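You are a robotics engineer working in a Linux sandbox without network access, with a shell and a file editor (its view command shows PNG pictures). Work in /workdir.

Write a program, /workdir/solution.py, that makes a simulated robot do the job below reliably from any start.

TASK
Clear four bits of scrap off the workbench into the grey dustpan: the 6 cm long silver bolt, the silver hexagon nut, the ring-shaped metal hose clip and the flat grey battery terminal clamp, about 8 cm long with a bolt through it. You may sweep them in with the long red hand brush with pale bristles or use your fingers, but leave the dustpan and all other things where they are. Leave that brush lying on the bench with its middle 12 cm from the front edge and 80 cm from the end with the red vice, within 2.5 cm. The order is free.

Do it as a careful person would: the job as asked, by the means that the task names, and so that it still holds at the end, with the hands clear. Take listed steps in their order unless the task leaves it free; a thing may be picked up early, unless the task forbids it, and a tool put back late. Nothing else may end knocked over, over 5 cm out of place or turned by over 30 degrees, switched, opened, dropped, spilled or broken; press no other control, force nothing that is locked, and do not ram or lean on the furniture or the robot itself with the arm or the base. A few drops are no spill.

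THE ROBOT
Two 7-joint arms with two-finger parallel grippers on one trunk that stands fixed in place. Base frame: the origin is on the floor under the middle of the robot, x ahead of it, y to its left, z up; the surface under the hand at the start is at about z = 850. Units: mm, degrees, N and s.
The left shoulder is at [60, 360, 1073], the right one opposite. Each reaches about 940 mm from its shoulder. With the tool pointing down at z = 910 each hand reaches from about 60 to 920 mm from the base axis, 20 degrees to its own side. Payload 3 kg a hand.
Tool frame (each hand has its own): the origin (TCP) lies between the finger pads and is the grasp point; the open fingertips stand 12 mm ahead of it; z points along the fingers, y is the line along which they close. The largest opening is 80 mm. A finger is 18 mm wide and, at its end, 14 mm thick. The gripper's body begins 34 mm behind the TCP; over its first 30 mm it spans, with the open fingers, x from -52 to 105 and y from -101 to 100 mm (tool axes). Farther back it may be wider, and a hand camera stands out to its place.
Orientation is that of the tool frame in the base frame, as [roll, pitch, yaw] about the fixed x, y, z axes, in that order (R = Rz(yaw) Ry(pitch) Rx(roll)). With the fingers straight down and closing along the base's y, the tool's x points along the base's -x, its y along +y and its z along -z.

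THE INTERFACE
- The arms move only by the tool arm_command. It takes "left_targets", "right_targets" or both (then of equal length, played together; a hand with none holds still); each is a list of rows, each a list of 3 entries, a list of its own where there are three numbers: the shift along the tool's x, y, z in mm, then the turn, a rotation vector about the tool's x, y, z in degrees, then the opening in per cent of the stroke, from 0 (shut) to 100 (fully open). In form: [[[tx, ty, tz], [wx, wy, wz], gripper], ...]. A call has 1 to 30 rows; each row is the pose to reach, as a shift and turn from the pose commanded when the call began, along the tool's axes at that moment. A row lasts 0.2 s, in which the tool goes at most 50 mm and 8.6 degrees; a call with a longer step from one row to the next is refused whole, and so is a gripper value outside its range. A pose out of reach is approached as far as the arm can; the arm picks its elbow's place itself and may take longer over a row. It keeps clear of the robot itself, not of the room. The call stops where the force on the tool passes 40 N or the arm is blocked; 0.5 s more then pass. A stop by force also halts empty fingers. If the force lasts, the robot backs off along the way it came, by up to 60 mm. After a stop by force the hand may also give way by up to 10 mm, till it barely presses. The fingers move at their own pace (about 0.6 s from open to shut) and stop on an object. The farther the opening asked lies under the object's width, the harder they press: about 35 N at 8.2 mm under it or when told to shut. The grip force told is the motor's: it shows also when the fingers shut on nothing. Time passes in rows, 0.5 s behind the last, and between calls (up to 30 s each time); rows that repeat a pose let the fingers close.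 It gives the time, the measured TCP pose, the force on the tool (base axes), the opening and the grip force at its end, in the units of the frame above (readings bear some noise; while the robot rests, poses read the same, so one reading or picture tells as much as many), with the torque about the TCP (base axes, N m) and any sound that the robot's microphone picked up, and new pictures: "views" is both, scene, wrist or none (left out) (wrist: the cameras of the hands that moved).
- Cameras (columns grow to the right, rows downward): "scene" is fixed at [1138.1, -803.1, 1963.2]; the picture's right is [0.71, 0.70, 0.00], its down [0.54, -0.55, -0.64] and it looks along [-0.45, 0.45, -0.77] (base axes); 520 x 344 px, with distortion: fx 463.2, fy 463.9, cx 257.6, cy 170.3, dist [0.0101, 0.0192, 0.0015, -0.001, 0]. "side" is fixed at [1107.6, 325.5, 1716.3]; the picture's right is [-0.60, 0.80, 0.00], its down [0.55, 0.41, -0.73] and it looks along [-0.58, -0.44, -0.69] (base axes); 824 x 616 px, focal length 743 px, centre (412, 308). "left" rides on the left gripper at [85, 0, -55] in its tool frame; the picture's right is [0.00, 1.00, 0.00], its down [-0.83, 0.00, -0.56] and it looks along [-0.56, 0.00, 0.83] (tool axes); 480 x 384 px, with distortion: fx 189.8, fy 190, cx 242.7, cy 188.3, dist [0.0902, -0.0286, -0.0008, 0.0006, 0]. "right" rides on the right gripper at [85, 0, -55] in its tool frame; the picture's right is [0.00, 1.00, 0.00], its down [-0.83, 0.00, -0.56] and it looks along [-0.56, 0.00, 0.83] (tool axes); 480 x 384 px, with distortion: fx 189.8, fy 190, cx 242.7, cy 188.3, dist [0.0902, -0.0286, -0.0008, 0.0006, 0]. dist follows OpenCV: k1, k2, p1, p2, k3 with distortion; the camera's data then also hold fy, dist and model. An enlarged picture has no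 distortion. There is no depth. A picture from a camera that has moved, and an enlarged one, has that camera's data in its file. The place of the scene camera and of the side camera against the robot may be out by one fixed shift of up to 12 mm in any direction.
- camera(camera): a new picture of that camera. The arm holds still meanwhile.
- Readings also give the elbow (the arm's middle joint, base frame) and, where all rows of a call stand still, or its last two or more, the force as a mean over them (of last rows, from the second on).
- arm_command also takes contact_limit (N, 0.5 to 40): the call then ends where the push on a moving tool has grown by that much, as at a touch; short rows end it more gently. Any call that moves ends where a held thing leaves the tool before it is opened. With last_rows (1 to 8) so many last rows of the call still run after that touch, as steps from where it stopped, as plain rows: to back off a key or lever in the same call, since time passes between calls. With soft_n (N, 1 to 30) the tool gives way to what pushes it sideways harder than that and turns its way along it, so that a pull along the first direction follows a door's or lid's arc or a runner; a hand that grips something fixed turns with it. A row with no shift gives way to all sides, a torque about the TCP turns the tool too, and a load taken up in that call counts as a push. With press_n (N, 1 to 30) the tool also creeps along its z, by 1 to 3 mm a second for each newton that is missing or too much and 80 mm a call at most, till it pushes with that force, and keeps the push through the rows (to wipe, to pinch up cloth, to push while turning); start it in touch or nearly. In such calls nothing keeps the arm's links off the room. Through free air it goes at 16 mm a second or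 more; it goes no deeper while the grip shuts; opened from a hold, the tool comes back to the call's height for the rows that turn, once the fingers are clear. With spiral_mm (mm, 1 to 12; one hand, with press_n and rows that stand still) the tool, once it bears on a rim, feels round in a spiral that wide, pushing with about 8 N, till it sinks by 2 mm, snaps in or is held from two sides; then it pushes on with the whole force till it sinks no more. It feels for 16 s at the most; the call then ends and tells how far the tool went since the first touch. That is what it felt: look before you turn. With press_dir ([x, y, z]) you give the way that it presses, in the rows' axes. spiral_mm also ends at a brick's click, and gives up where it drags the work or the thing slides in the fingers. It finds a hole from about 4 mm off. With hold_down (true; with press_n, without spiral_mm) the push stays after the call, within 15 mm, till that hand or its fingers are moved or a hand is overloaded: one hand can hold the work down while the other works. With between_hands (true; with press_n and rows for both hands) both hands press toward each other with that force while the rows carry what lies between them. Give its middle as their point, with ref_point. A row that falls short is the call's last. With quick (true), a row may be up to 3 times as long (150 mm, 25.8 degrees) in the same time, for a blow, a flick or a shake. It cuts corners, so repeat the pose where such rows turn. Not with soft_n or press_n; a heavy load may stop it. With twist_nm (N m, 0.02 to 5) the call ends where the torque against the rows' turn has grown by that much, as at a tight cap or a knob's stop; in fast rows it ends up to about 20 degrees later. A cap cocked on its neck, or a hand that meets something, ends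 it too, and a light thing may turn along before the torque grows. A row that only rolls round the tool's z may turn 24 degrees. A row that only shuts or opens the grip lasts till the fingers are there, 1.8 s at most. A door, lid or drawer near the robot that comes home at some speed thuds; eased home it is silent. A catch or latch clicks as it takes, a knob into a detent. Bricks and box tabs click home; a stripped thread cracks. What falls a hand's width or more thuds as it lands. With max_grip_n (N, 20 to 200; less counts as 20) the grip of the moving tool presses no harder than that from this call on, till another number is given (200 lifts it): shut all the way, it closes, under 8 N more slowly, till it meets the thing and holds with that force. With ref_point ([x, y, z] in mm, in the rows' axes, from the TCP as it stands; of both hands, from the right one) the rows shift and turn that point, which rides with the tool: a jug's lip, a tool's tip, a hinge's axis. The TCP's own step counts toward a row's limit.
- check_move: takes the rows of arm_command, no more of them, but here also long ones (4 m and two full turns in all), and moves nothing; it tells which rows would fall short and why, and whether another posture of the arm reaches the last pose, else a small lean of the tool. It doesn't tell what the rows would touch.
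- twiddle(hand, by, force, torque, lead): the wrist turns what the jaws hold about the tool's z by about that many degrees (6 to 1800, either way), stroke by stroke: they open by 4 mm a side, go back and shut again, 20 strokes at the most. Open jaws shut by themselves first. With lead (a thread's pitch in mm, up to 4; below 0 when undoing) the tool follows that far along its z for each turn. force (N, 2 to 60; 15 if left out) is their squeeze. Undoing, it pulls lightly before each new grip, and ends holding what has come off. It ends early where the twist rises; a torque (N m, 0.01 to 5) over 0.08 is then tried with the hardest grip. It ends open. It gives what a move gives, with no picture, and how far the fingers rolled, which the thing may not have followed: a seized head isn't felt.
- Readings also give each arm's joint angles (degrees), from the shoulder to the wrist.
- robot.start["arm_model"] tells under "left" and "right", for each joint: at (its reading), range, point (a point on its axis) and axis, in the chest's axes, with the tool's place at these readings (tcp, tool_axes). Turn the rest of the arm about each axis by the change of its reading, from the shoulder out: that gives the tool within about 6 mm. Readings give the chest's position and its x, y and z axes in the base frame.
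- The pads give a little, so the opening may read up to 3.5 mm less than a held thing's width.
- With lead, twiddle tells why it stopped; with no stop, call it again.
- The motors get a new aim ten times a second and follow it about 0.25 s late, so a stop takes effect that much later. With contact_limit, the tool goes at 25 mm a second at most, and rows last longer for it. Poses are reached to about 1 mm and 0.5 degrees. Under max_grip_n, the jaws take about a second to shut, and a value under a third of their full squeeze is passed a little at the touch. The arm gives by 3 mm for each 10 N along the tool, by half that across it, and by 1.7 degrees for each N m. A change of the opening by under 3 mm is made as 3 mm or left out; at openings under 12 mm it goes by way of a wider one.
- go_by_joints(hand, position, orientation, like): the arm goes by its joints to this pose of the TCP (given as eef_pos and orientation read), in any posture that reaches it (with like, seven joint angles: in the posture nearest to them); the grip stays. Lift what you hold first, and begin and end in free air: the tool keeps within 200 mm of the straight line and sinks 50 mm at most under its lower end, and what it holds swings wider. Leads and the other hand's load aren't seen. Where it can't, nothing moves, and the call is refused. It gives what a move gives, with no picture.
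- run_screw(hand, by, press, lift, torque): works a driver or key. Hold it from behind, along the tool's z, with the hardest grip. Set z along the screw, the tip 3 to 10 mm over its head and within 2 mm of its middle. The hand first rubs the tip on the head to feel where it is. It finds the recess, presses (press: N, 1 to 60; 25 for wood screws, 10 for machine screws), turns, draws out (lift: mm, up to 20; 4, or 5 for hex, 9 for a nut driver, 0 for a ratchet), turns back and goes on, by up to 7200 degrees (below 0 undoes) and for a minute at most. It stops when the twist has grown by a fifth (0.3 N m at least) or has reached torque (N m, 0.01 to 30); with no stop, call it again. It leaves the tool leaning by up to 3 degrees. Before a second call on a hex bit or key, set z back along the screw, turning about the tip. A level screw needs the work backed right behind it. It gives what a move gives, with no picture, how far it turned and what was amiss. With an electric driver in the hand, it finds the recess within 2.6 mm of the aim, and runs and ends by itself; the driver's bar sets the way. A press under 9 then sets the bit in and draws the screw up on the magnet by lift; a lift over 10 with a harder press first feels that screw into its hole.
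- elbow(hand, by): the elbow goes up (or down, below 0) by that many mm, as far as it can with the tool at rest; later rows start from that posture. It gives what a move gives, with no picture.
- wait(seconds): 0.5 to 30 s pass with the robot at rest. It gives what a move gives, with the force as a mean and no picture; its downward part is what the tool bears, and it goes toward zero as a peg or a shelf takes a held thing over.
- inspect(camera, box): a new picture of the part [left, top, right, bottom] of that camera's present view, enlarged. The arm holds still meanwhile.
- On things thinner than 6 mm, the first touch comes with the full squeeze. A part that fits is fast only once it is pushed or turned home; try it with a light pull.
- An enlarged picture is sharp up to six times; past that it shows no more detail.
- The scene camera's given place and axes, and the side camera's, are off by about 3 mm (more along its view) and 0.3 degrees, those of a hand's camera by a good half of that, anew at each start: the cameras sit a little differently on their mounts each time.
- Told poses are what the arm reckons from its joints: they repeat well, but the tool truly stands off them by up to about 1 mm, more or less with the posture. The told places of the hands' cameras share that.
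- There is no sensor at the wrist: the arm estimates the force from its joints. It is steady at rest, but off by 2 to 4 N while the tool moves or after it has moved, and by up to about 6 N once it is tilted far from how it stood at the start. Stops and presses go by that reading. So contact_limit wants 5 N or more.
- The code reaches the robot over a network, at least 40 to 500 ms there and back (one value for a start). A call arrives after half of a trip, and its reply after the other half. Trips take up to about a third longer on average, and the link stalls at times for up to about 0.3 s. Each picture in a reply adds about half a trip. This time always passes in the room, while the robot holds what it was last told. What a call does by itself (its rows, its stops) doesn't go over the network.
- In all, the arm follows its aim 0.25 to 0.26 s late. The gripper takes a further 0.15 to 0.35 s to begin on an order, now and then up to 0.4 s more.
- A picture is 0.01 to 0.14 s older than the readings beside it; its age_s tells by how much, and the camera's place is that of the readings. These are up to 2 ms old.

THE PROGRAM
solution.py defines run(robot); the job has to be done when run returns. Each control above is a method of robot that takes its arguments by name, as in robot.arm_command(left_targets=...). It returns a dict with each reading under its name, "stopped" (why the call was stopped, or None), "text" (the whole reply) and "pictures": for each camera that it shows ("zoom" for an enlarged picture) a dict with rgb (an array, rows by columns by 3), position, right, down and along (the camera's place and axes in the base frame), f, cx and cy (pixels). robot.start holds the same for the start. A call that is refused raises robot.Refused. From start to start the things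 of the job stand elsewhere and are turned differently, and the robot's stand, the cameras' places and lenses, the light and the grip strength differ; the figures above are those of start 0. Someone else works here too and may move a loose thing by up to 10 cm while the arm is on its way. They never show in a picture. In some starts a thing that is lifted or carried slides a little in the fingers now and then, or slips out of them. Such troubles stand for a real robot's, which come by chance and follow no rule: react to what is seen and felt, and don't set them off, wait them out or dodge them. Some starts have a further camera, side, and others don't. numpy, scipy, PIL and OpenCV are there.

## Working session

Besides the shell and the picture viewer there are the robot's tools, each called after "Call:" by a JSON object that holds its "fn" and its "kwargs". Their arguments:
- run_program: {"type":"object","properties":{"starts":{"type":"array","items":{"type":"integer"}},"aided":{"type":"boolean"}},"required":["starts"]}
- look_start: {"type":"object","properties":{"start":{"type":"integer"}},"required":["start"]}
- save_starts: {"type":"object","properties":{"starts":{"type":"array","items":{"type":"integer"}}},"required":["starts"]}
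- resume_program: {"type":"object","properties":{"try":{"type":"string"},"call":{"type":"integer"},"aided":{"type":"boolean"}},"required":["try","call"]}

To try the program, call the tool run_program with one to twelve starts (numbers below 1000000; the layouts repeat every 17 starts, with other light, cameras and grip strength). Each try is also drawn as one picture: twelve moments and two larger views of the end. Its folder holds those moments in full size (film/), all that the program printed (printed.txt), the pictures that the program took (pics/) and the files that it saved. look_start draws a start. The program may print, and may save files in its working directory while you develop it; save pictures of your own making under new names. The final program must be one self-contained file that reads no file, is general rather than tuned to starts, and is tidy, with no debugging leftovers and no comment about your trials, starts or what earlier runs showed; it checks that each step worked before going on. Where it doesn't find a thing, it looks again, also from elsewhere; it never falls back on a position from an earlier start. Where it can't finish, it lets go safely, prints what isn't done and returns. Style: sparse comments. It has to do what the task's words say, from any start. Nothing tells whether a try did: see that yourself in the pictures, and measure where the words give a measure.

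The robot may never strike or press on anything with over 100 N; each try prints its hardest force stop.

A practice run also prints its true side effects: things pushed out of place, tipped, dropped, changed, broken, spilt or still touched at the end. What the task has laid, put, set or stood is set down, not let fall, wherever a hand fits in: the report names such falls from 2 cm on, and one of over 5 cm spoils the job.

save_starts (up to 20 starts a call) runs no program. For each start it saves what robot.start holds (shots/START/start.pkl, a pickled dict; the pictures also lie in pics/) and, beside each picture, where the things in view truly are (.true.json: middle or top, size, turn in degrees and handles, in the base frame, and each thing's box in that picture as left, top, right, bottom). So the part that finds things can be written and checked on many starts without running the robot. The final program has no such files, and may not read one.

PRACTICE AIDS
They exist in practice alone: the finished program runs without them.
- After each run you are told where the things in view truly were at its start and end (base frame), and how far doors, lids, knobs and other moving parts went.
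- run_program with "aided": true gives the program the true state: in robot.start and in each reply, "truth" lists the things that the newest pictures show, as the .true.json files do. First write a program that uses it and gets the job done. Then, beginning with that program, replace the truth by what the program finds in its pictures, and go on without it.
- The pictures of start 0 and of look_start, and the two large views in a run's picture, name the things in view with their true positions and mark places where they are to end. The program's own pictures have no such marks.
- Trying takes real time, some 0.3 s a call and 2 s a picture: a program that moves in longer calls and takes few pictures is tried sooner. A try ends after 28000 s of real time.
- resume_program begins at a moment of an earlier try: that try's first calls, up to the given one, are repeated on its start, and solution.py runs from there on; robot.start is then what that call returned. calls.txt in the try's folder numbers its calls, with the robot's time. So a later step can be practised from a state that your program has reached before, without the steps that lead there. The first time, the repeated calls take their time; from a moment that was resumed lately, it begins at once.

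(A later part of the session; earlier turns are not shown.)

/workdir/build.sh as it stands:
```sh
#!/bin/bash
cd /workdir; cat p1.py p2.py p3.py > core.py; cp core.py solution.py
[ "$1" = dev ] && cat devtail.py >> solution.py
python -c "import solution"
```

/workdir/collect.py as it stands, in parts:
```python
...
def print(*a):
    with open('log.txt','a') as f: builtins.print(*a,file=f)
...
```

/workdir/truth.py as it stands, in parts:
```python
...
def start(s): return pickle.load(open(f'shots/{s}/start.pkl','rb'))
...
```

```bash
cd /workdir && python3 rep.py 024
cat > solution.py <<'E'
def run(robot):
    s = robot.start
    print('PROBE', s['t'], 'stopped:', s.get('stopped'))
    for h in ('left', 'right'):
        print(h, s[h + '_eef_pos'], 'width', s[h + '_width'], 'grip', s[h + '_grip_force'])
E
```

```text
2018 looks 52 clamp/r:9p15 bolt/r:4 clip/r:8 nut/r:18 brush/l:4 cpu 123
2019 looks 45 clamp/r:9p15 <21 clamp 0.98 MISS> bolt/r:5 clip/r:8 nut/l:11p-15 brush/l:4 cpu 166
2020 looks 46 clamp/r:8p15 bolt/r:5 clip/r:8 nut/r:8 brush/l:4 <42 clip 0.92 MISS> cpu 108
2021 looks 61 clamp/r:8p15 bolt/r:4 FAIL bolt/r:4 clip/r:8 nut/r:8p-15 brush/l:4 cpu 146
2022 looks 46 clamp/r:7p15 bolt/r:8 nut/r:6 clip/r:13p15 brush/l:3 cpu 116
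30003 looks 69 clamp/r:8p15 bolt/r:4 clip/r:8 slip clip/r:8 slip clip/r:8 slip clip/r:8 nut/r:7p15 brush/l:4 cpu 165
41117 looks 56 clamp/r:7p15 bolt/r:4 clip/r:8 nut/r:10 FAIL SLIDE-nut[-415,137] nut/r:9p-15 brush/l:11 cpu 127
52229 looks 58 clamp/r:8p15 bolt/r:6 nut/r:6 FAIL clip/r:11p-15 nut/r:12p-15 slip brush/l:3 cpu 135
63341 looks 50 clamp/r:7p15 bolt/r:8 FAIL nut/r:3 clip/r:11p-15 bolt/r:15 touch FAIL bolt/r:16p-15 brush/l:3 cpu 128
74453 looks 64 clamp/r:9p15 slip clamp/r:7p15 bolt/r:4 nut/r:6 clip/r:11 FAIL clip/r:9 brush/l:3 cpu 156
85565 looks 44 clamp/r:8p15 bolt/r:9 clip/r:9 nut/r:9 brush/l:3 cpu 113
96677 looks 60 clamp/r:7p15 bolt/r:4 clip/r:8 nut/r:8p-15 brush/l:4 cpu 131
```

Call:
{"fn": "resume_program", "kwargs": {"try": "019_start1005", "call": 67}}

```text
start 1005: the program ran to its end; ended at 200 s after 0 calls; force stops 0; side effects: none; picture: runs/025_start1005/film.png
truly, at the start (base frame, mm): bolt middle [557.0, -57.0, 859.0], turned -166.0 degrees; dustpan top [540.0, -250.0, 855.0], turned 90.0 degrees; nut middle [619.0, -58.0, 854.0], turned 46.0 degrees; hose clip middle [510.0, 103.0, 856.0], turned 82.0 degrees; battery terminal clamp middle [782.0, -308.0, 859.0], turned -98.0 degrees; hand brush middle [593.0, 300.0, 889.0], turned -90.0 degrees; workbench top top [930.0, -70.0, 850.0], turned -90.0 degrees; dustpan middle [540.0, -288.0, 882.0], turned 90.0 degrees; plastic tag middle [731.0, -169.0, 851.0], turned -90.0 degrees; round cream release button middle [824.0, -286.0, 900.0], slid to -0.0 (shut 0.0, open 4.0); terminal clamp bolt middle [781.0, -288.0, 861.0], turned to -0.0 degrees (shut 0.0, open 720.0); red box flap middle [777.0, -290.0, 851.0], turned -90.0 degrees; pressure plate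 middle [836.0, -111.0, 894.0], turned -90.0 degrees; dusty battery pack middle [875.0, -276.0, 884.0], turned -85.0 degrees; cover bolt middle [720.0, 136.0, 884.0], turned -90.0 degrees; cover bolt middle [753.0, 16.0, 884.0], turned -90.0 degrees
truly, at the end (base frame, mm): bolt middle [597.0, 17.0, 859.0], turned -177.0 degrees; dustpan top [540.0, -250.0, 855.0], turned 90.0 degrees; nut middle [619.0, -58.0, 854.0], turned 46.0 degrees; hose clip middle [510.0, 103.0, 856.0], turned 82.0 degrees; battery terminal clamp middle [476.0, -262.0, 860.0], turned 73.0 degrees; hand brush middle [593.0, 300.0, 889.0], turned -90.0 degrees; workbench top top [930.0, -70.0, 850.0], turned -90.0 degrees; dustpan middle [540.0, -288.0, 882.0], turned 90.0 degrees; plastic tag middle [731.0, -169.0, 851.0], turned -90.0 degrees; cover bolt middle [752.0, 16.0, 884.0], turned -90.0 degrees; plastic tag middle [730.0, 65.0, 851.0], turned -90.0 degrees; terminal clamp bolt middle [474.0, -282.0, 861.0], turned to -0.0 degrees (shut 0.0, open 720.0); cover bolt middle [720.0, 136.0, 884.0], turned -90.0 degrees; pressure plate middle [836.0, -111.0, 894.0], turned -90.0 degrees; red box flap middle [777.0, -290.0, 851.0], turned -90.0 degrees; cardboard sheet middle [875.0, 13.0, 855.0], turned -90.0 degrees
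truly, parts that move: round cream release button slides from 0 (shut) to 4 (open) mm: -0 at the start, -0 to -0 on the way, -0 at the end; terminal clamp bolt turns from 0 (shut) to 720 (open) degrees: -0 at the start, -0 to -0 on the way, -0 at the end; spare purple pack release button slides from 0 (shut) to 3 (open) mm: -0 at the start, -0 to -0 on the way, -0 at the end; vice jaw slides from 0 (shut) to 80 (open) mm: 0 at the start, 0 to 0 on the way, 0 at the end; parts scale tare button slides from 0 (shut) to 2 (open) mm: -0 at the start, -0 to -0 on the way, -0 at the end; vice screw bar turns from 0 (shut) to 200 (open) degrees: 0 at the start, 0 to 0 on the way, 0 at the end; purple battery pack release button slides from 0 (shut) to 3 (open) mm: -0 at the start, -0 to -0 on the way, -0 at the end; black card end turns from 0 (shut) to 150 (open) degrees: 0 at the start, 0 to 0 on the way, 0 at the end
PROBE 199.8 stopped: None
left [429.7, 479.6, 1178.5] width 80.0 grip 0.0
right [562.5, -58.5, 864.3] width 0.0 grip 22.6
```

Call:
{"fn": "resume_program", "kwargs": {"try": "019_start1007", "call": 115}}

```text
start 1007: the program ran to its end; ended at 328 s after 0 calls; force stops 0; side effects: none; picture: runs/026_start1007/film.png
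truly, at the start (base frame, mm): bolt middle [446.0, 122.0, 859.0], turned -10.0 degrees; dustpan top [560.0, -250.0, 855.0], turned -90.0 degrees; nut middle [584.0, 47.0, 854.0], turned 158.0 degrees; hose clip middle [532.0, 120.0, 856.0], turned 13.0 degrees; battery terminal clamp middle [782.0, -258.0, 859.0], turned -98.0 degrees; hand brush middle [472.0, 347.0, 889.0], turned -90.0 degrees; workbench top top [930.0, -20.0, 850.0], turned -90.0 degrees; cover bolt middle [720.0, 186.0, 884.0], turned -90.0 degrees; dustpan middle [560.0, -212.0, 882.0], turned -90.0 degrees; small washer middle [724.0, 310.0, 853.0], turned -90.0 degrees; round cream release button middle [824.0, -236.0, 900.0], slid to -0.0 (shut 0.0, open 4.0); cover bolt middle [809.0, 275.0, 884.0], turned -90.0 degrees; cover bolt middle [753.0, 66.0, 884.0], turned -90.0 degrees; plastic tag middle [730.0, 115.0, 851.0], turned -90.0 degrees; plastic tag middle [731.0, -119.0, 851.0], turned -90.0 degrees; terminal clamp bolt middle [781.0, -238.0, 861.0], turned to -0.0 degrees (shut 0.0, open 720.0)
truly, at the end (base frame, mm): bolt middle [662.0, -249.0, 860.0], turned 108.0 degrees; dustpan top [560.0, -250.0, 855.0], turned -90.0 degrees; nut middle [593.0, 32.0, 854.0], turned 156.0 degrees; hose clip middle [609.0, -277.0, 860.0], turned -25.0 degrees; battery terminal clamp middle [499.0, -259.0, 860.0], turned -79.0 degrees; hand brush middle [472.0, 347.0, 889.0], turned -90.0 degrees; workbench top top [930.0, -20.0, 850.0], turned -90.0 degrees; cover bolt middle [752.0, 66.0, 884.0], turned -90.0 degrees; plastic tag middle [731.0, -119.0, 851.0], turned -90.0 degrees; plastic tag middle [730.0, 115.0, 851.0], turned -90.0 degrees; cover bolt middle [720.0, 186.0, 884.0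], turned -90.0 degrees; pressure plate middle [836.0, -61.0, 894.0], turned -90.0 degrees; dustpan middle [560.0, -212.0, 882.0], turned -90.0 degrees; terminal clamp bolt middle [491.0, -240.0, 862.0], turned to -0.0 degrees (shut 0.0, open 720.0); cardboard sheet middle [875.0, 63.0, 855.0], turned -90.0 degrees; flywheel middle [841.0, 154.0, 875.0], turned -90.0 degrees
truly, parts that move: round cream release button slides from 0 (shut) to 4 (open) mm: -0 at the start, -0 to -0 on the way, -0 at the end; terminal clamp bolt turns from 0 (shut) to 720 (open) degrees: -0 at the start, -0 to -0 on the way, -0 at the end; black card end turns from 0 (shut) to 150 (open) degrees: 0 at the start, 0 to 0 on the way, 0 at the end; purple battery pack release button slides from 0 (shut) to 3 (open) mm: -0 at the start, -0 to -0 on the way, -0 at the end; parts scale tare button slides from 0 (shut) to 2 (open) mm: -0 at the start, -0 to -0 on the way, -0 at the end; vice jaw slides from 0 (shut) to 80 (open) mm: 0 at the start, 0 to 0 on the way, 0 at the end; vice screw bar turns from 0 (shut) to 200 (open) degrees: 0 at the start, 0 to 0 on the way, 0 at the end; spare purple pack release button slides from 0 (shut) to 3 (open) mm: -0 at the start, -0 to -0 on the way, -0 at the end
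PROBE 328.3 stopped: stopped in row 4 (right hand): the held thing left the tool; the commanded pose is now the measured one
left [429.7, 480.2, 1178.6] width 79.9 grip 0.0
right [616.9, -7.0, 881.9] width 0.0 grip 32.3
```

Call:
{"fn": "resume_program", "kwargs": {"try": "019_start1012", "call": 139}}

```text
start 1012: the program ran to its end; ended at 381 s after 0 calls; force stops 0; side effects: none; picture: runs/027_start1012/film.png
truly, at the start (base frame, mm): bolt middle [615.0, 187.0, 859.0], turned -170.0 degrees; dustpan top [588.0, -336.0, 855.0], turned -79.0 degrees; nut middle [705.0, 200.0, 854.0], turned -120.0 degrees; hose clip middle [482.0, 92.0, 856.0], turned 149.0 degrees; battery terminal clamp middle [832.0, -258.0, 859.0], turned -98.0 degrees; hand brush middle [641.0, 383.0, 889.0], turned -90.0 degrees; workbench top top [980.0, -20.0, 850.0], turned -90.0 degrees; cover bolt middle [770.0, 186.0, 884.0], turned -90.0 degrees; small washer middle [774.0, 310.0, 853.0], turned -90.0 degrees; black card end middle [815.0, 318.0, 853.0], turned to 0.0 degrees (shut 0.0, open 150.0); cover bolt middle [859.0, 275.0, 884.0], turned -90.0 degrees; dustpan middle [581.0, -298.0, 882.0], turned -79.0 degrees; plastic tag middle [780.0, 115.0, 851.0], turned -90.0 degrees; cover bolt middle [803.0, 66.0, 884.0], turned -90.0 degrees; purple battery pack release button middle [873.0, 366.0, 895.0], slid to -0.0 (shut 0.0, open 3.0); plastic tag middle [781.0, -119.0, 851.0], turned -90.0 degrees
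truly, at the end (base frame, mm): bolt middle [585.0, -326.0, 862.0], turned -94.0 degrees; dustpan top [588.0, -336.0, 855.0], turned -79.0 degrees; nut middle [702.0, -75.0, 854.0], turned -125.0 degrees; hose clip middle [533.0, -375.0, 860.0], turned 59.0 degrees; battery terminal clamp middle [652.0, -331.0, 860.0], turned -98.0 degrees; hand brush middle [641.0, 383.0, 889.0], turned -90.0 degrees; workbench top top [980.0, -20.0, 850.0], turned -90.0 degrees; plastic tag middle [781.0, -119.0, 851.0], turned -90.0 degrees; cover bolt middle [802.0, 66.0, 884.0], turned -90.0 degrees; plastic tag middle [780.0, 115.0, 851.0], turned -90.0 degrees; pressure plate middle [886.0, -61.0, 894.0], turned -90.0 degrees; terminal clamp bolt middle [651.0, -311.0, 862.0], turned to -0.0 degrees (shut 0.0, open 720.0); red box flap middle [827.0, -240.0, 851.0], turned -90.0 degrees; cover bolt middle [770.0, 186.0, 884.0], turned -90.0 degrees; dustpan middle [581.0, -298.0, 882.0], turned -79.0 degrees; round cream release button middle [874.0, -236.0, 900.0], slid to -0.0 (shut 0.0, open 4.0)
truly, parts that move: black card end turns from 0 (shut) to 150 (open) degrees: 0 at the start, 0 to 0 on the way, 0 at the end; purple battery pack release button slides from 0 (shut) to 3 (open) mm: -0 at the start, -0 to -0 on the way, -0 at the end; vice jaw slides from 0 (shut) to 80 (open) mm: 0 at the start, 0 to 0 on the way, 0 at the end; parts scale tare button slides from 0 (shut) to 2 (open) mm: -0 at the start, -0 to -0 on the way, -0 at the end; vice screw bar turns from 0 (shut) to 200 (open) degrees: 0 at the start, 0 to 0 on the way, 0 at the end; round cream release button slides from 0 (shut) to 4 (open) mm: -0 at the start, -0 to -0 on the way, -0 at the end;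 terminal clamp bolt turns from 0 (shut) to 720 (open) degrees: -0 at the start, -0 to -0 on the way, -0 at the end; spare purple pack release button slides from 0 (shut) to 3 (open) mm: -0 at the start, -0 to -0 on the way, -0 at the end
PROBE 381.2 stopped: None
left [427.6, 479.4, 1178.6] width 79.7 grip 0.1
right [637.9, -49.2, 863.5] width 0.0 grip 13.4
```

Call:
{"fn": "resume_program", "kwargs": {"try": "020_start1013", "call": 91}}

```text
start 1013: the program ran to its end; ended at 321 s after 0 calls; force stops 0; side effects: none; picture: runs/028_start1013/film.png
truly, at the start (base frame, mm): bolt middle [465.0, -13.0, 859.0], turned -97.0 degrees; dustpan top [518.0, -411.0, 855.0], turned 96.0 degrees; nut middle [589.0, -58.0, 854.0], turned 141.0 degrees; hose clip middle [639.0, 65.0, 856.0], turned -31.0 degrees; battery terminal clamp middle [782.0, -358.0, 859.0], turned -98.0 degrees; hand brush middle [509.0, 246.0, 889.0], turned -90.0 degrees; workbench top top [930.0, -120.0, 850.0], turned -90.0 degrees; cover bolt middle [720.0, 86.0, 884.0], turned -90.0 degrees; small washer middle [724.0, 210.0, 853.0], turned -90.0 degrees; cover bolt middle [809.0, 175.0, 884.0], turned -90.0 degrees; black card end middle [765.0, 218.0, 853.0], turned to 0.0 degrees (shut 0.0, open 150.0); purple battery pack release button middle [823.0, 266.0, 895.0], slid to -0.0 (shut 0.0, open 3.0); plastic tag middle [730.0, 15.0, 851.0], turned -90.0 degrees; flattened wiper sleeve middle [830.0, 216.0, 853.0], turned -90.0 degrees; dustpan middle [522.0, -449.0, 882.0], turned 96.0 degrees; cover bolt middle [753.0, -34.0, 884.0], turned -90.0 degrees
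truly, at the end (base frame, mm): bolt middle [497.0, -103.0, 859.0], turned -98.0 degrees; dustpan top [518.0, -411.0, 855.0], turned 96.0 degrees; nut middle [589.0, -58.0, 854.0], turned 141.0 degrees; hose clip middle [639.0, 65.0, 856.0], turned -31.0 degrees; battery terminal clamp middle [452.0, -407.0, 860.0], turned 77.0 degrees; hand brush middle [509.0, 246.0, 889.0], turned -90.0 degrees; workbench top top [930.0, -120.0, 850.0], turned -90.0 degrees; plastic tag middle [730.0, 15.0, 851.0], turned -90.0 degrees; cover bolt middle [720.0, 86.0, 884.0], turned -90.0 degrees; cover bolt middle [752.0, -34.0, 884.0], turned -90.0 degrees; small washer middle [724.0, 210.0, 853.0], turned -90.0 degrees; plastic tag middle [731.0, -219.0, 851.0], turned -90.0 degrees; black card end middle [764.0, 218.0, 853.0], turned to 0.0 degrees (shut 0.0, open 150.0); flywheel middle [841.0, 54.0, 875.0], turned -90.0 degrees; vice jaw middle [420.0, 760.0, 920.0], slid to 0.0 (shut 0.0, open 80.0); cover bolt middle [808.0, 175.0, 884.0], turned -90.0 degrees
truly, parts that move: black card end turns from 0 (shut) to 150 (open) degrees: 0 at the start, 0 to 0 on the way, 0 at the end; purple battery pack release button slides from 0 (shut) to 3 (open) mm: -0 at the start, -0 to -0 on the way, -0 at the end; vice jaw slides from 0 (shut) to 80 (open) mm: 0 at the start, 0 to 0 on the way, 0 at the end; vice screw bar turns from 0 (shut) to 200 (open) degrees: 0 at the start, 0 to 0 on the way, 0 at the end; parts scale tare button slides from 0 (shut) to 2 (open) mm: -0 at the start, -0 to -0 on the way, -0 at the end; spare purple pack release button slides from 0 (shut) to 3 (open) mm: -0 at the start, -0 to -0 on the way, -0 at the end; round cream release button slides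 from 0 (shut) to 4 (open) mm: -0 at the start, -0 to -0 on the way, -0 at the end; terminal clamp bolt turns from 0 (shut) to 720 (open) degrees: -0 at the start, -0 to -0 on the way, -0 at the end
PROBE 320.7 stopped: None
left [429.9, 479.9, 1179.1] width 80.0 grip 0.0
right [465.8, -7.3, 863.1] width 0.0 grip 34.0
```

Call:
{"fn": "resume_program", "kwargs": {"try": "020_start1015", "call": 111}}

```text
start 1015: the program ran to its end; ended at 373 s after 0 calls; force stops 0; side effects: none; picture: runs/029_start1015/film.png
truly, at the start (base frame, mm): bolt middle [494.0, -65.0, 859.0], turned -144.0 degrees; dustpan top [563.0, -394.0, 855.0], turned 102.0 degrees; nut middle [507.0, 18.0, 854.0], turned -143.0 degrees; hose clip middle [573.0, 46.0, 856.0], turned 27.0 degrees; battery terminal clamp middle [832.0, -358.0, 859.0], turned -98.0 degrees; hand brush middle [679.0, 286.0, 889.0], turned -90.0 degrees; workbench top top [980.0, -120.0, 850.0], turned -90.0 degrees; cover bolt middle [770.0, 86.0, 884.0], turned -90.0 degrees; small washer middle [774.0, 210.0, 853.0], turned -90.0 degrees; cover bolt middle [859.0, 175.0, 884.0], turned -90.0 degrees; black card end middle [815.0, 218.0, 853.0], turned to 0.0 degrees (shut 0.0, open 150.0); purple battery pack release button middle [873.0, 266.0, 895.0], slid to -0.0 (shut 0.0, open 3.0); plastic tag middle [780.0, 15.0, 851.0], turned -90.0 degrees; flattened wiper sleeve middle [880.0, 216.0, 853.0], turned -90.0 degrees; dustpan middle [571.0, -431.0, 882.0], turned 102.0 degrees; cover bolt middle [803.0, -34.0, 884.0], turned -90.0 degrees
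truly, at the end (base frame, mm): bolt middle [639.0, -356.0, 863.0], turned -79.0 degrees; dustpan top [563.0, -394.0, 855.0], turned 102.0 degrees; nut middle [507.0, 18.0, 854.0], turned -143.0 degrees; hose clip middle [558.0, -273.0, 860.0], turned 38.0 degrees; battery terminal clamp middle [505.0, -414.0, 860.0], turned 84.0 degrees; hand brush middle [679.0, 286.0, 889.0], turned -90.0 degrees; workbench top top [980.0, -120.0, 850.0], turned -90.0 degrees; dustpan middle [571.0, -431.0, 882.0], turned 102.0 degrees; terminal clamp bolt middle [507.0, -434.0, 861.0], turned to -0.0 degrees (shut 0.0, open 720.0); plastic tag middle [781.0, -219.0, 851.0], turned -90.0 degrees; red box flap middle [827.0, -340.0, 851.0], turned -90.0 degrees; round cream release button middle [874.0, -336.0, 900.0], slid to -0.0 (shut 0.0, open 4.0); pressure plate middle [886.0, -161.0, 894.0], turned -90.0 degrees; spare purple pack release button middle [803.0, -602.0, 892.0], slid to -0.0 (shut 0.0, open 3.0); dusty battery pack middle [925.0, -326.0, 884.0], turned -85.0 degrees; cover bolt middle [802.0, -34.0, 884.0], turned -90.0 degrees
truly, parts that move: black card end turns from 0 (shut) to 150 (open) degrees: 0 at the start, 0 to 0 on the way, 0 at the end; purple battery pack release button slides from 0 (shut) to 3 (open) mm: -0 at the start, -0 to -0 on the way, -0 at the end; vice jaw slides from 0 (shut) to 80 (open) mm: 0 at the start, 0 to 0 on the way, 0 at the end; vice screw bar turns from 0 (shut) to 200 (open) degrees: 0 at the start, 0 to 0 on the way, 0 at the end; parts scale tare button slides from 0 (shut) to 2 (open) mm: -0 at the start, -0 to -0 on the way, -0 at the end; round cream release button slides from 0 (shut) to 4 (open) mm: -0 at the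 start, -0 to -0 on the way, -0 at the end; terminal clamp bolt turns from 0 (shut) to 720 (open) degrees: -0 at the start, -0 to -0 on the way, -0 at the end; spare purple pack release button slides from 0 (shut) to 3 (open) mm: -0 at the start, -0 to -0 on the way, -0 at the end
PROBE 373.1 stopped: stopped in row 20 (right hand): the held thing left the tool; the commanded pose is now the measured one
left [431.4, 481.2, 1179.8] width 79.9 grip 0.0
right [569.2, -328.1, 888.0] width 0.0 grip 0.0
```

Call:
{"fn": "resume_program", "kwargs": {"try": "020_start1017", "call": 88}}

```text
start 1017: the program ran to its end; ended at 324 s after 0 calls; force stops 0; side effects: none; picture: runs/030_start1017/film.png
truly, at the start (base frame, mm): bolt middle [512.0, 4.0, 859.0], turned -157.0 degrees; dustpan top [543.0, -479.0, 855.0], turned -79.0 degrees; nut middle [500.0, 107.0, 854.0], turned 88.0 degrees; hose clip middle [607.0, 63.0, 856.0], turned 40.0 degrees; battery terminal clamp middle [782.0, -308.0, 859.0], turned -98.0 degrees; hand brush middle [614.0, 300.0, 889.0], turned -90.0 degrees; workbench top top [930.0, -70.0, 850.0], turned -90.0 degrees; cover bolt middle [720.0, 136.0, 884.0], turned -90.0 degrees; small washer middle [724.0, 260.0, 853.0], turned -90.0 degrees; dustpan middle [536.0, -442.0, 882.0], turned -79.0 degrees; plastic tag middle [730.0, 65.0, 851.0], turned -90.0 degrees; cover bolt middle [753.0, 16.0, 884.0], turned -90.0 degrees; cover bolt middle [809.0, 225.0, 884.0], turned -90.0 degrees; black card end middle [765.0, 268.0, 853.0], turned to 0.0 degrees (shut 0.0, open 150.0); plastic tag middle [731.0, -169.0, 851.0], turned -90.0 degrees; round cream release button middle [824.0, -286.0, 900.0], slid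 to -0.0 (shut 0.0, open 4.0)
truly, at the end (base frame, mm): bolt middle [466.0, -520.0, 863.0], turned 99.0 degrees; dustpan top [543.0, -479.0, 855.0], turned -79.0 degrees; nut middle [500.0, 107.0, 854.0], turned 88.0 degrees; hose clip middle [618.0, -142.0, 856.0], turned 42.0 degrees; battery terminal clamp middle [602.0, -459.0, 860.0], turned -100.0 degrees; hand brush middle [614.0, 300.0, 889.0], turned -90.0 degrees; workbench top top [930.0, -70.0, 850.0], turned -90.0 degrees; plastic tag middle [731.0, -169.0, 851.0], turned -90.0 degrees; red box flap middle [777.0, -290.0, 851.0], turned -90.0 degrees; round cream release button middle [824.0, -286.0, 900.0], slid to -0.0 (shut 0.0, open 4.0); pressure plate middle [836.0, -111.0, 894.0], turned -90.0 degrees; terminal clamp bolt middle [602.0, -439.0, 861.0], turned to -0.0 degrees (shut 0.0, open 720.0); cover bolt middle [752.0, 16.0, 884.0], turned -90.0 degrees; dusty battery pack middle [875.0, -277.0, 884.0], turned -85.0 degrees; plastic tag middle [730.0, 65.0, 851.0], turned -90.0 degrees; dustpan middle [536.0, -442.0, 882.0], turned -79.0 degrees
truly, parts that move: black card end turns from 0 (shut) to 150 (open) degrees: 0 at the start, 0 to 0 on the way, 0 at the end; round cream release button slides from 0 (shut) to 4 (open) mm: -0 at the start, -0 to -0 on the way, -0 at the end; spare purple pack release button slides from 0 (shut) to 3 (open) mm: -0 at the start, -0 to -0 on the way, -0 at the end; vice jaw slides from 0 (shut) to 80 (open) mm: 0 at the start, 0 to 0 on the way, 0 at the end; parts scale tare button slides from 0 (shut) to 2 (open) mm: -0 at the start, -0 to -0 on the way, -0 at the end; vice screw bar turns from 0 (shut) to 200 (open) degrees: 0 at the start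, 0 to 0 on the way, 0 at the end; terminal clamp bolt turns from 0 (shut) to 720 (open) degrees: -0 at the start, -0 to -0 on the way, -0 at the end; purple battery pack release button slides from 0 (shut) to 3 (open) mm: -0 at the start, -0 to -0 on the way, -0 at the end
PROBE 324.0 stopped: stopped in row 14 (right hand): the held thing left the tool; the commanded pose is now the measured one
left [431.0, 480.5, 1179.4] width 80.0 grip 0.1
right [623.3, -198.1, 881.7] width 0.0 grip 30.8
```

```bash
cd /workdir && ./build.sh && cmp solution.py old/final_v1.py && echo restored && grep -nE "open\(|pickle|truth|np\.load|imread" solution.py; wc -l solution.py
```

```text
restored
931 solution.py
```

Call:
{"fn": "run_program", "kwargs": {"starts": [500001,600002,700003]}}

```text
start 500001: the program ran to its end; ended at 454 s after 160 calls; force stops 0; side effects: none; picture: runs/031_start500001/film.png
truly, at the start (base frame, mm): bolt middle [512.0, 4.0, 859.0], turned -157.0 degrees; dustpan top [543.0, -479.0, 855.0], turned -79.0 degrees; nut middle [500.0, 107.0, 854.0], turned 88.0 degrees; hose clip middle [607.0, 63.0, 856.0], turned 40.0 degrees; battery terminal clamp middle [782.0, -308.0, 859.0], turned -98.0 degrees; hand brush middle [614.0, 300.0, 889.0], turned -90.0 degrees; workbench top top [930.0, -70.0, 850.0], turned -90.0 degrees; cover bolt middle [720.0, 136.0, 884.0], turned -90.0 degrees; cover bolt middle [753.0, 16.0, 884.0], turned -90.0 degrees; plastic tag middle [730.0, 65.0, 851.0], turned -90.0 degrees; small washer middle [724.0, 260.0, 853.0], turned -90.0 degrees; dustpan middle [536.0, -442.0, 882.0], turned -79.0 degrees; plastic tag middle [731.0, -169.0, 851.0], turned -90.0 degrees; cover bolt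 middle [809.0, 225.0, 884.0], turned -90.0 degrees; black card end middle [765.0, 268.0, 853.0], turned to 0.0 degrees (shut 0.0, open 150.0)
truly, at the end (base frame, mm): bolt middle [468.0, -522.0, 860.0], turned 105.0 degrees; dustpan top [543.0, -479.0, 855.0], turned -79.0 degrees; nut middle [502.0, -531.0, 858.0], turned 85.0 degrees; hose clip middle [531.0, -495.0, 860.0], turned 48.0 degrees; battery terminal clamp middle [610.0, -475.0, 860.0], turned -97.0 degrees; hand brush middle [530.0, 119.0, 889.0], turned -90.0 degrees; workbench top top [930.0, -70.0, 850.0], turned -90.0 degrees; dustpan middle [536.0, -442.0, 882.0], turned -79.0 degrees; terminal clamp bolt middle [608.0, -455.0, 862.0], turned to -0.0 degrees (shut 0.0, open 720.0); vice jaw middle [420.0, 810.0, 920.0], slid to 0.0 (shut 0.0, open 80.0); spare purple pack release button middle [753.0, -552.0, 892.0], slid to -0.0 (shut 0.0, open 3.0); parts scale tare button middle [739.0, 520.0, 869.0], slid to -0.0 (shut 0.0, open 2.0); vice screw bar middle [345.0, 810.0, 896.0], turned to 0.0 degrees (shut 0.0, open 200.0)
truly, parts that move: black card end turns from 0 (shut) to 150 (open) degrees: 0 at the start, 0 to 0 on the way, 0 at the end; spare purple pack release button slides from 0 (shut) to 3 (open) mm: -0 at the start, -0 to -0 on the way, -0 at the end; vice jaw slides from 0 (shut) to 80 (open) mm: 0 at the start, 0 to 0 on the way, 0 at the end; parts scale tare button slides from 0 (shut) to 2 (open) mm: -0 at the start, -0 to -0 on the way, -0 at the end; vice screw bar turns from 0 (shut) to 200 (open) degrees: 0 at the start, 0 to 0 on the way, 0 at the end; round cream release button slides from 0 (shut) to 4 (open) mm: -0 at the start, -0 to -0 on the way, -0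 at the end; terminal clamp bolt turns from 0 (shut) to 720 (open) degrees: -0 at the start, -0 to -0 on the way, -0 at the end; purple battery pack release button slides from 0 (shut) to 3 (open) mm: -0 at the start, -0 to -0 on the way, -0 at the end
Done: the scrap is in the dustpan and the brush is at its place.

start 600002: the program ran to its end; ended at 624 s after 196 calls; force stops 0; side effects: none; picture: runs/031_start600002/film.png
truly, at the start (base frame, mm): bolt middle [446.0, 122.0, 859.0], turned -10.0 degrees; dustpan top [560.0, -250.0, 855.0], turned -90.0 degrees; nut middle [584.0, 47.0, 854.0], turned 158.0 degrees; hose clip middle [532.0, 120.0, 856.0], turned 13.0 degrees; battery terminal clamp middle [782.0, -258.0, 859.0], turned -98.0 degrees; hand brush middle [472.0, 347.0, 889.0], turned -90.0 degrees; cover bolt middle [720.0, 186.0, 884.0], turned -90.0 degrees; round cream release button middle [824.0, -236.0, 900.0], slid to -0.0 (shut 0.0, open 4.0); dustpan middle [560.0, -212.0, 882.0], turned -90.0 degrees; terminal clamp bolt middle [781.0, -238.0, 861.0], turned to -0.0 degrees (shut 0.0, open 720.0); plastic tag middle [731.0, -119.0, 851.0], turned -90.0 degrees; small washer middle [724.0, 310.0, 853.0], turned -90.0 degrees; red box flap middle [777.0, -240.0, 851.0], turned -90.0 degrees; pressure plate middle [836.0, -61.0, 894.0], turned -90.0 degrees; plastic tag middle [730.0, 115.0, 851.0], turned -90.0 degrees; cover bolt middle [809.0, 275.0, 884.0], turned -90.0 degrees
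truly, at the end (base frame, mm): bolt middle [636.0, -271.0, 863.0], turned 89.0 degrees; dustpan top [560.0, -250.0, 855.0], turned -90.0 degrees; nut middle [526.0, -292.0, 858.0], turned 120.0 degrees; hose clip middle [573.0, -280.0, 860.0], turned 20.0 degrees; battery terminal clamp middle [493.0, -257.0, 860.0], turned -80.0 degrees; hand brush middle [528.0, 167.0, 889.0], turned -90.0 degrees; spare purple pack release button middle [753.0, -502.0, 892.0], slid to -0.0 (shut 0.0, open 3.0); parts scale tare button middle [739.0, 570.0, 869.0], slid to -0.0 (shut 0.0, open 2.0)
truly, parts that move: round cream release button slides from 0 (shut) to 4 (open) mm: -0 at the start, -0 to -0 on the way, -0 at the end; terminal clamp bolt turns from 0 (shut) to 720 (open) degrees: -0 at the start, -0 to -0 on the way, -0 at the end; black card end turns from 0 (shut) to 150 (open) degrees: 0 at the start, 0 to 0 on the way, 0 at the end; purple battery pack release button slides from 0 (shut) to 3 (open) mm: -0 at the start, -0 to -0 on the way, -0 at the end; parts scale tare button slides from 0 (shut) to 2 (open) mm: -0 at the start, -0 to -0 on the way, -0 at the end; vice jaw slides from 0 (shut) to 80 (open) mm: 0 at the start, 0 to 0 on the way, 0 at the end; vice screw bar turns from 0 (shut) to 200 (open) degrees: 0 at the start, 0 to 0 on the way, 0 at the end; spare purple pack release button slides from 0 (shut) to 3 (open) mm: -0 at the start, -0 to -0 on the way, -0 at the end
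Done: the scrap is in the dustpan and the brush is at its place.

start 700003: the program ran to its end; ended at 435 s after 157 calls; force stops 0; side effects: none; picture: runs/031_start700003/film.png
truly, at the start (base frame, mm): bolt middle [453.0, -47.0, 859.0], turned -39.0 degrees; dustpan top [494.0, -373.0, 855.0], turned -88.0 degrees; nut middle [527.0, 76.0, 854.0], turned -102.0 degrees; hose clip middle [540.0, -20.0, 856.0], turned 84.0 degrees; battery terminal clamp middle [732.0, -308.0, 859.0], turned -98.0 degrees; hand brush middle [608.0, 271.0, 889.0], turned -90.0 degrees; workbench top top [880.0, -70.0, 850.0], turned -90.0 degrees; round cream release button middle [774.0, -286.0, 900.0], slid to -0.0 (shut 0.0, open 4.0); terminal clamp bolt middle [731.0, -288.0, 861.0], turned to -0.0 degrees (shut 0.0, open 720.0); plastic tag middle [681.0, -169.0, 851.0], turned -90.0 degrees; red box flap middle [727.0, -290.0, 851.0], turned -90.0 degrees; dustpan middle [493.0, -335.0, 882.0], turned -88.0 degrees; pressure plate middle [786.0, -111.0, 894.0], turned -90.0 degrees; dusty battery pack middle [825.0, -276.0, 884.0], turned -85.0 degrees; purple battery pack release button middle [773.0, 316.0, 895.0], slid to -0.0 (shut 0.0, open 3.0); black wire offcut middle [855.0, -328.0, 880.0]
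truly, at the end (base frame, mm): bolt middle [556.0, -398.0, 863.0], turned -104.0 degrees; dustpan top [494.0, -373.0, 855.0], turned -88.0 degrees; nut middle [555.0, -346.0, 857.0], turned 136.0 degrees; hose clip middle [497.0, -403.0, 860.0], turned 62.0 degrees; battery terminal clamp middle [429.0, -386.0, 860.0], turned -76.0 degrees; hand brush middle [479.0, 118.0, 889.0], turned -90.0 degrees; workbench top top [880.0, -70.0, 850.0], turned -90.0 degrees; terminal clamp bolt middle [421.0, -367.0, 862.0], turned to -0.0 degrees (shut 0.0, open 720.0); dustpan middle [493.0, -335.0, 882.0], turned -88.0 degrees; spare purple pack release button middle [703.0, -552.0, 892.0], slid to -0.0 (shut 0.0, open 3.0); parts scale tare button middle [689.0, 520.0, 869.0], slid to -0.0 (shut 0.0, open 2.0); vice jaw middle [370.0, 810.0, 920.0], slid to 0.0 (shut 0.0, open 80.0); sponge middle [710.0, -660.0, 866.0]; spare purple pack middle [750.0, -545.0, 875.0], turned -82.0 degrees
truly, parts that move: round cream release button slides from 0 (shut) to 4 (open) mm: -0 at the start, -0 to -0 on the way, -0 at the end; terminal clamp bolt turns from 0 (shut) to 720 (open) degrees: -0 at the start, -0 to -0 on the way, -0 at the end; purple battery pack release button slides from 0 (shut) to 3 (open) mm: -0 at the start, -0 to -0 on the way, -0 at the end; black card end turns from 0 (shut) to 150 (open) degrees: 0 at the start, 0 to 0 on the way, 0 at the end; spare purple pack release button slides from 0 (shut) to 3 (open) mm: -0 at the start, -0 to -0 on the way, -0 at the end; parts scale tare button slides from 0 (shut) to 2 (open) mm: -0 at the start, -0 to -0 on the way, -0 at the end; vice jaw slides from 0 (shut) to 80 (open) mm: 0 at the start, 0 to 0 on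 the way, 0 at the end; vice screw bar turns from 0 (shut) to 200 (open) degrees: 0 at the start, 0 to 0 on the way, 0 at the end
Done: the scrap is in the dustpan and the brush is at its place.
```

```bash
cd /workdir && python3 - <<'E'
import numpy as np,glob,itertools
from PIL import Image, ImageDraw
D={500001:((543,-479,-79),[(468,-522),(502,-531),(531,-495),(610,-475)],(530,119),(782,-308)),
600002:((560,-250,-90),[(636,-271),(526,-292),(573,-280),(493,-257)],(528,167),(782,-258)),
700003:((494,-373,-88),[(556,-398),(555,-346),(497,-403),(429,-386)],(479,118),(732,-308))}
M=Image.new('RGB',(1280,1200))
for i,(s,(p,sc,b,c)) in enumerate(D.items()):
    a=np.radians(p[2]);R=np.array([[np.cos(a),-np.sin(a)],[np.sin(a),np.cos(a)]])
    o=(np.array(sc)-p[:2])@R
    print(s,o.round().tolist(),'inside',bool((np.abs(o)<[71,101]).all()),'brush off %.1f'%np.hypot(b[0]-c[0]+252,b[1]-c[1]-428))
    d=f'runs/031_start{s}'
    M.paste(Image.open(d+'/film.png').crop((0,600,1280,1000)),(0,400*i))
    L=[l.split() for l in open(d+'/calls.txt')]
    for k,g in itertools.groupby(L,key=lambda l:l[-1]):
        g=list(g)
        if k=='arm_command' and len(g)>=5:
            n=int(g[0][0]); t=[float(L[n-2][1])]+[float(x[1]) for x in g]
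            print('  ',n,'-',g[-1][0],[round(b-a,1) for a,b in zip(t,t[1:])])
M.save('ends_last3.png')
E
```

```text
500001 [[28.0, -82.0], [43.0, -50.0], [13.0, -15.0], [9.0, 67.0]] inside True brush off 1.0
   49 - 57 [13.6, 4.7, 1.7, 6.8, 4.1, 2.8, 1.7, 1.5, 4.3]
   64 - 71 [6.0, 4.3, 4.9, 1.7, 2.2, 2.3, 1.5, 3.1]
   77 - 86 [4.4, 4.9, 1.7, 1.9, 5.5, 1.1, 1.5, 1.7, 1.5, 3.7]
   95 - 105 [7.2, 4.7, 4.9, 1.9, 2.6, 5.5, 2.3, 1.9, 1.7, 1.7, 2.9]
   116 - 126 [7.0, 5.2, 4.7, 1.9, 2.0, 5.5, 3.3, 2.2, 1.5, 1.5, 2.5]
   133 - 141 [8.7, 3.5, 1.9, 1.9, 2.7, 1.1, 1.5, 1.4, 4.1]
600002 [[21.0, 76.0], [42.0, -34.0], [30.0, 13.0], [7.0, -67.0]] inside True brush off 3.6
   49 - 57 [17.1, 4.9, 1.9, 7.3, 3.7, 1.9, 1.7, 1.7, 3.8]
   64 - 74 [6.5, 5.1, 5.1, 1.9, 2.1, 5.6, 1.3, 2.5, 1.7, 1.7, 4.1]
   81 - 92 [11.9, 5.1, 2.4, 2.1, 4.5, 2.1, 4.1, 1.6, 1.9, 1.9, 4.5, 4.0]
   100 - 111 [8.4, 5.1, 2.0, 1.8, 4.5, 2.0, 4.1, 1.7, 1.8, 1.9, 4.6, 3.2]
   117 - 128 [9.5, 5.1, 1.9, 1.8, 4.5, 1.9, 4.1, 1.7, 1.8, 1.9, 4.7, 3.3]
   136 - 146 [6.6, 5.1, 4.9, 2.1, 2.3, 5.7, 1.2, 1.7, 1.8, 1.7, 2.9]
   155 - 164 [7.4, 4.9, 5.1, 1.9, 2.3, 4.7, 1.9, 1.9, 1.8, 2.5]
   171 - 179 [6.7, 3.7, 1.9, 2.2, 2.8, 1.3, 1.9, 1.5, 4.3]
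700003 [[27.0, 61.0], [-25.0, 62.0], [30.0, 2.0], [11.0, -65.0]] inside True brush off 2.2
   54 - 62 [13.1, 4.8, 1.7, 8.6, 4.0, 1.7, 1.8, 1.5, 3.8]
   68 - 76 [5.0, 5.0, 1.7, 2.1, 5.3, 1.5, 1.7, 1.6, 4.3]
   82 - 90 [6.5, 4.9, 2.2, 2.0, 5.1, 1.5, 1.6, 1.6, 2.3]
   99 - 106 [8.0, 4.7, 5.0, 1.7, 2.3, 2.9, 1.5, 2.7]
   116 - 125 [5.7, 4.8, 1.7, 1.9, 5.5, 4.0, 2.9, 1.7, 1.6, 4.3]
   132 - 140 [7.6, 3.5, 1.8, 2.2, 2.7, 1.1, 1.8, 1.3, 4.0]
```

View /workdir/ends_last3.png

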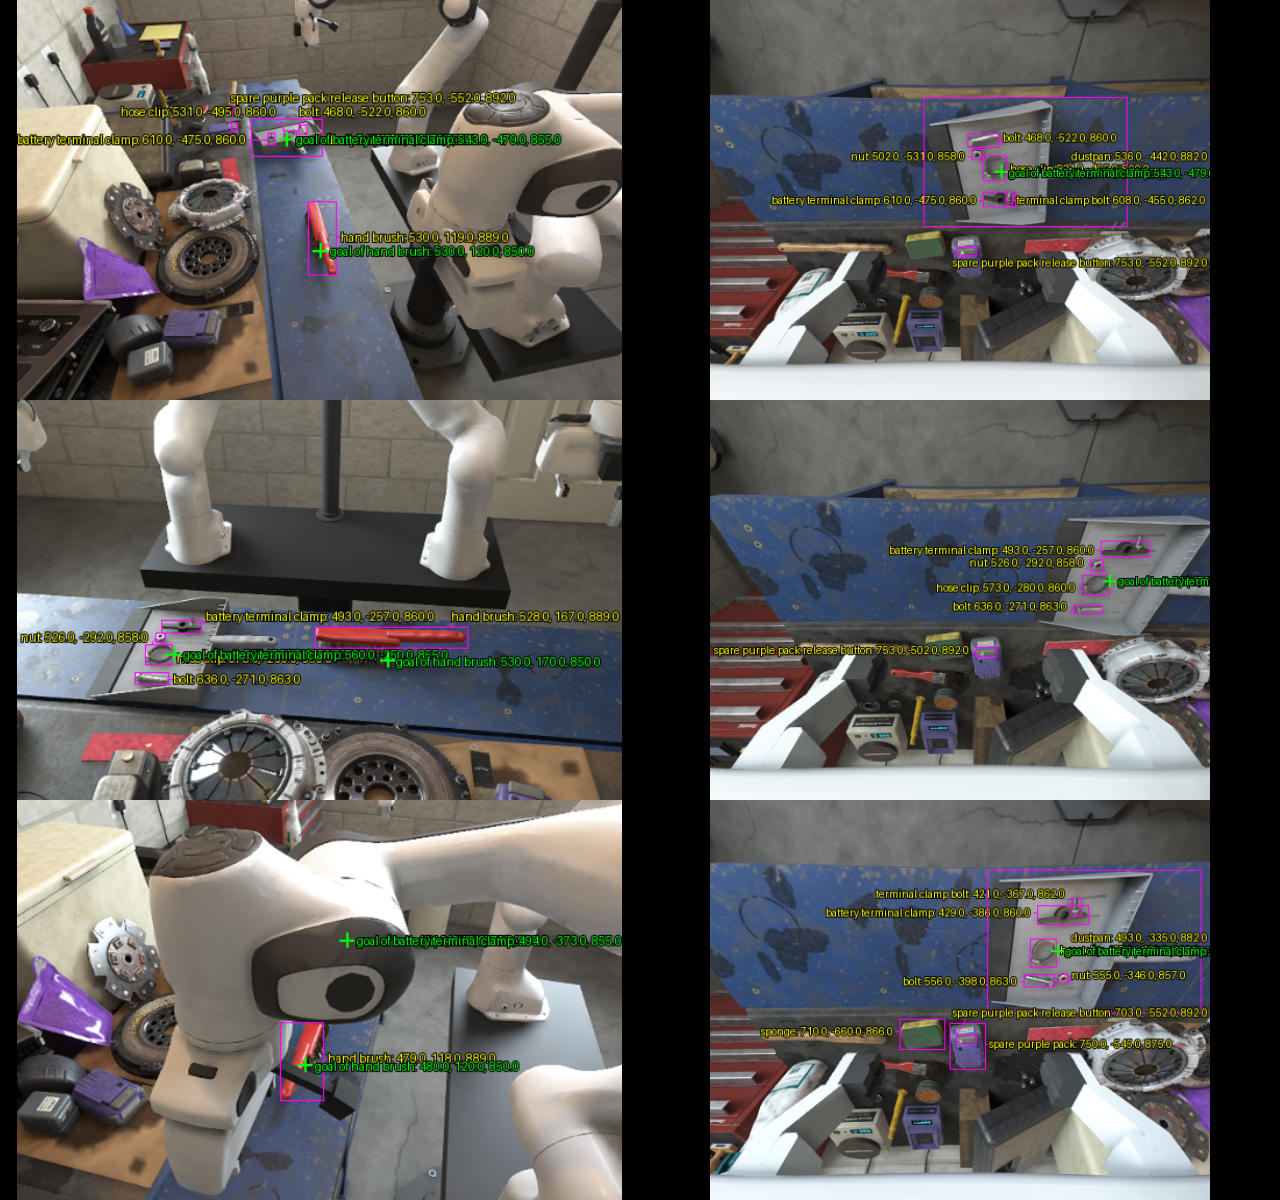

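```bash
cd /workdir && cat > solution.py <<'E'
def run(robot):
    print(robot.start['text'])
E
```

```text
(no output)
```

Call:
{"fn": "resume_program", "kwargs": {"try": "031_start600002", "call": 86}}

```text
start 600002: the program ran to its end; ended at 289 s after 0 calls; force stops 0; side effects: hose clip is still touched; picture: runs/032_start600002/film.png
truly, at the start (base frame, mm): bolt middle [446.0, 122.0, 859.0], turned -10.0 degrees; dustpan top [560.0, -250.0, 855.0], turned -90.0 degrees; nut middle [584.0, 47.0, 854.0], turned 158.0 degrees; hose clip middle [532.0, 120.0, 856.0], turned 13.0 degrees; battery terminal clamp middle [782.0, -258.0, 859.0], turned -98.0 degrees; hand brush middle [472.0, 347.0, 889.0], turned -90.0 degrees; cover bolt middle [720.0, 186.0, 884.0], turned -90.0 degrees; round cream release button middle [824.0, -236.0, 900.0], slid to -0.0 (shut 0.0, open 4.0); dustpan middle [560.0, -212.0, 882.0], turned -90.0 degrees; terminal clamp bolt middle [781.0, -238.0, 861.0], turned to -0.0 degrees (shut 0.0, open 720.0); plastic tag middle [731.0, -119.0, 851.0], turned -90.0 degrees; small washer middle [724.0, 310.0, 853.0], turned -90.0 degrees; red box flap middle [777.0, -240.0, 851.0], turned -90.0 degrees; pressure plate middle [836.0, -61.0, 894.0], turned -90.0 degrees; plastic tag middle [730.0, 115.0, 851.0], turned -90.0 degrees; cover bolt middle [809.0, 275.0, 884.0], turned -90.0 degrees
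truly, at the end (base frame, mm): bolt middle [636.0, -276.0, 863.0], turned 89.0 degrees; dustpan top [560.0, -250.0, 855.0], turned -90.0 degrees; nut middle [584.0, 47.0, 854.0], turned 158.0 degrees; hose clip middle [584.0, -153.0, 936.0], turned 21.0 degrees; battery terminal clamp middle [493.0, -259.0, 860.0], turned -81.0 degrees; hand brush middle [472.0, 347.0, 889.0], turned -90.0 degrees; dustpan middle [560.0, -212.0, 882.0], turned -90.0 degrees; terminal clamp bolt middle [486.0, -240.0, 862.0], turned to -0.0 degrees (shut 0.0, open 720.0); plastic tag middle [731.0, -119.0, 851.0], turned -90.0 degrees; red box flap middle [777.0, -240.0, 851.0], turned -90.0 degrees; round cream release button middle [824.0, -236.0, 900.0], slid to -0.0 (shut 0.0, open 4.0); pressure plate middle [836.0, -61.0, 894.0], turned -90.0 degrees; cover bolt middle [752.0, 66.0, 884.0], turned -90.0 degrees; dusty battery pack middle [875.0, -227.0, 884.0], turned -85.0 degrees; plastic tag middle [730.0, 115.0, 851.0], turned -90.0 degrees; black wire offcut middle [905.0, -279.0, 880.0]
truly, parts that move: round cream release button slides from 0 (shut) to 4 (open) mm: -0 at the start, -0 to -0 on the way, -0 at the end; terminal clamp bolt turns from 0 (shut) to 720 (open) degrees: -0 at the start, -0 to -0 on the way, -0 at the end; black card end turns from 0 (shut) to 150 (open) degrees: 0 at the start, 0 to 0 on the way, 0 at the end; purple battery pack release button slides from 0 (shut) to 3 (open) mm: -0 at the start, -0 to -0 on the way, -0 at the end; parts scale tare button slides from 0 (shut) to 2 (open) mm: -0 at the start, -0 to -0 on the way, -0 at the end; vice jaw slides from 0 (shut) to 80 (open) mm: 0 at the start, 0 to 0 on the way, 0 at the end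; vice screw bar turns from 0 (shut) to 200 (open) degrees: 0 at the start, 0 to 0 on the way, 0 at the end; spare purple pack release button slides from 0 (shut) to 3 (open) mm: -0 at the start, -0 to -0 on the way, -0 at the end
t: 288.7
left_eef_pos: [582.5, -150.9, 943.8]
left_orientation: [-179.9, -0.2, -76.1]
left_force: [0.2, 2.3, -2.3]
left_moment: [-0.29, 0.09, -0.06]
left_width: 41.0
left_grip_force: 22.0
left_joint angles: [88.8, 85.8, -95.4, 73.9, 87.5, 96.2, 118.5]
left_elbow: [147.8, 47.0, 1104.0]
right_eef_pos: [430.2, -559.1, 1180.0]
right_orientation: [-179.8, 0.1, 179.9]
right_force: [0.1, 0.2, 1.1]
right_moment: [0.04, 0.11, 0.01]
right_width: 80.0
right_grip_force: 0.1
right_joint angles: [-35.3, -25.5, 5.9, 128.5, 2.5, 76.8, -30.4]
right_elbow: [14.1, -317.1, 1394.0]
left joints allow a turn about the tool's z of: [330.0, 0.0]
chest position: [0.0, 0.1, 1072.8]
chest axes: [[1.0, 0.0, 0.0001], [0.0, 1.0, 0.0], [-0.0001, 0.0, 1.0]]
```

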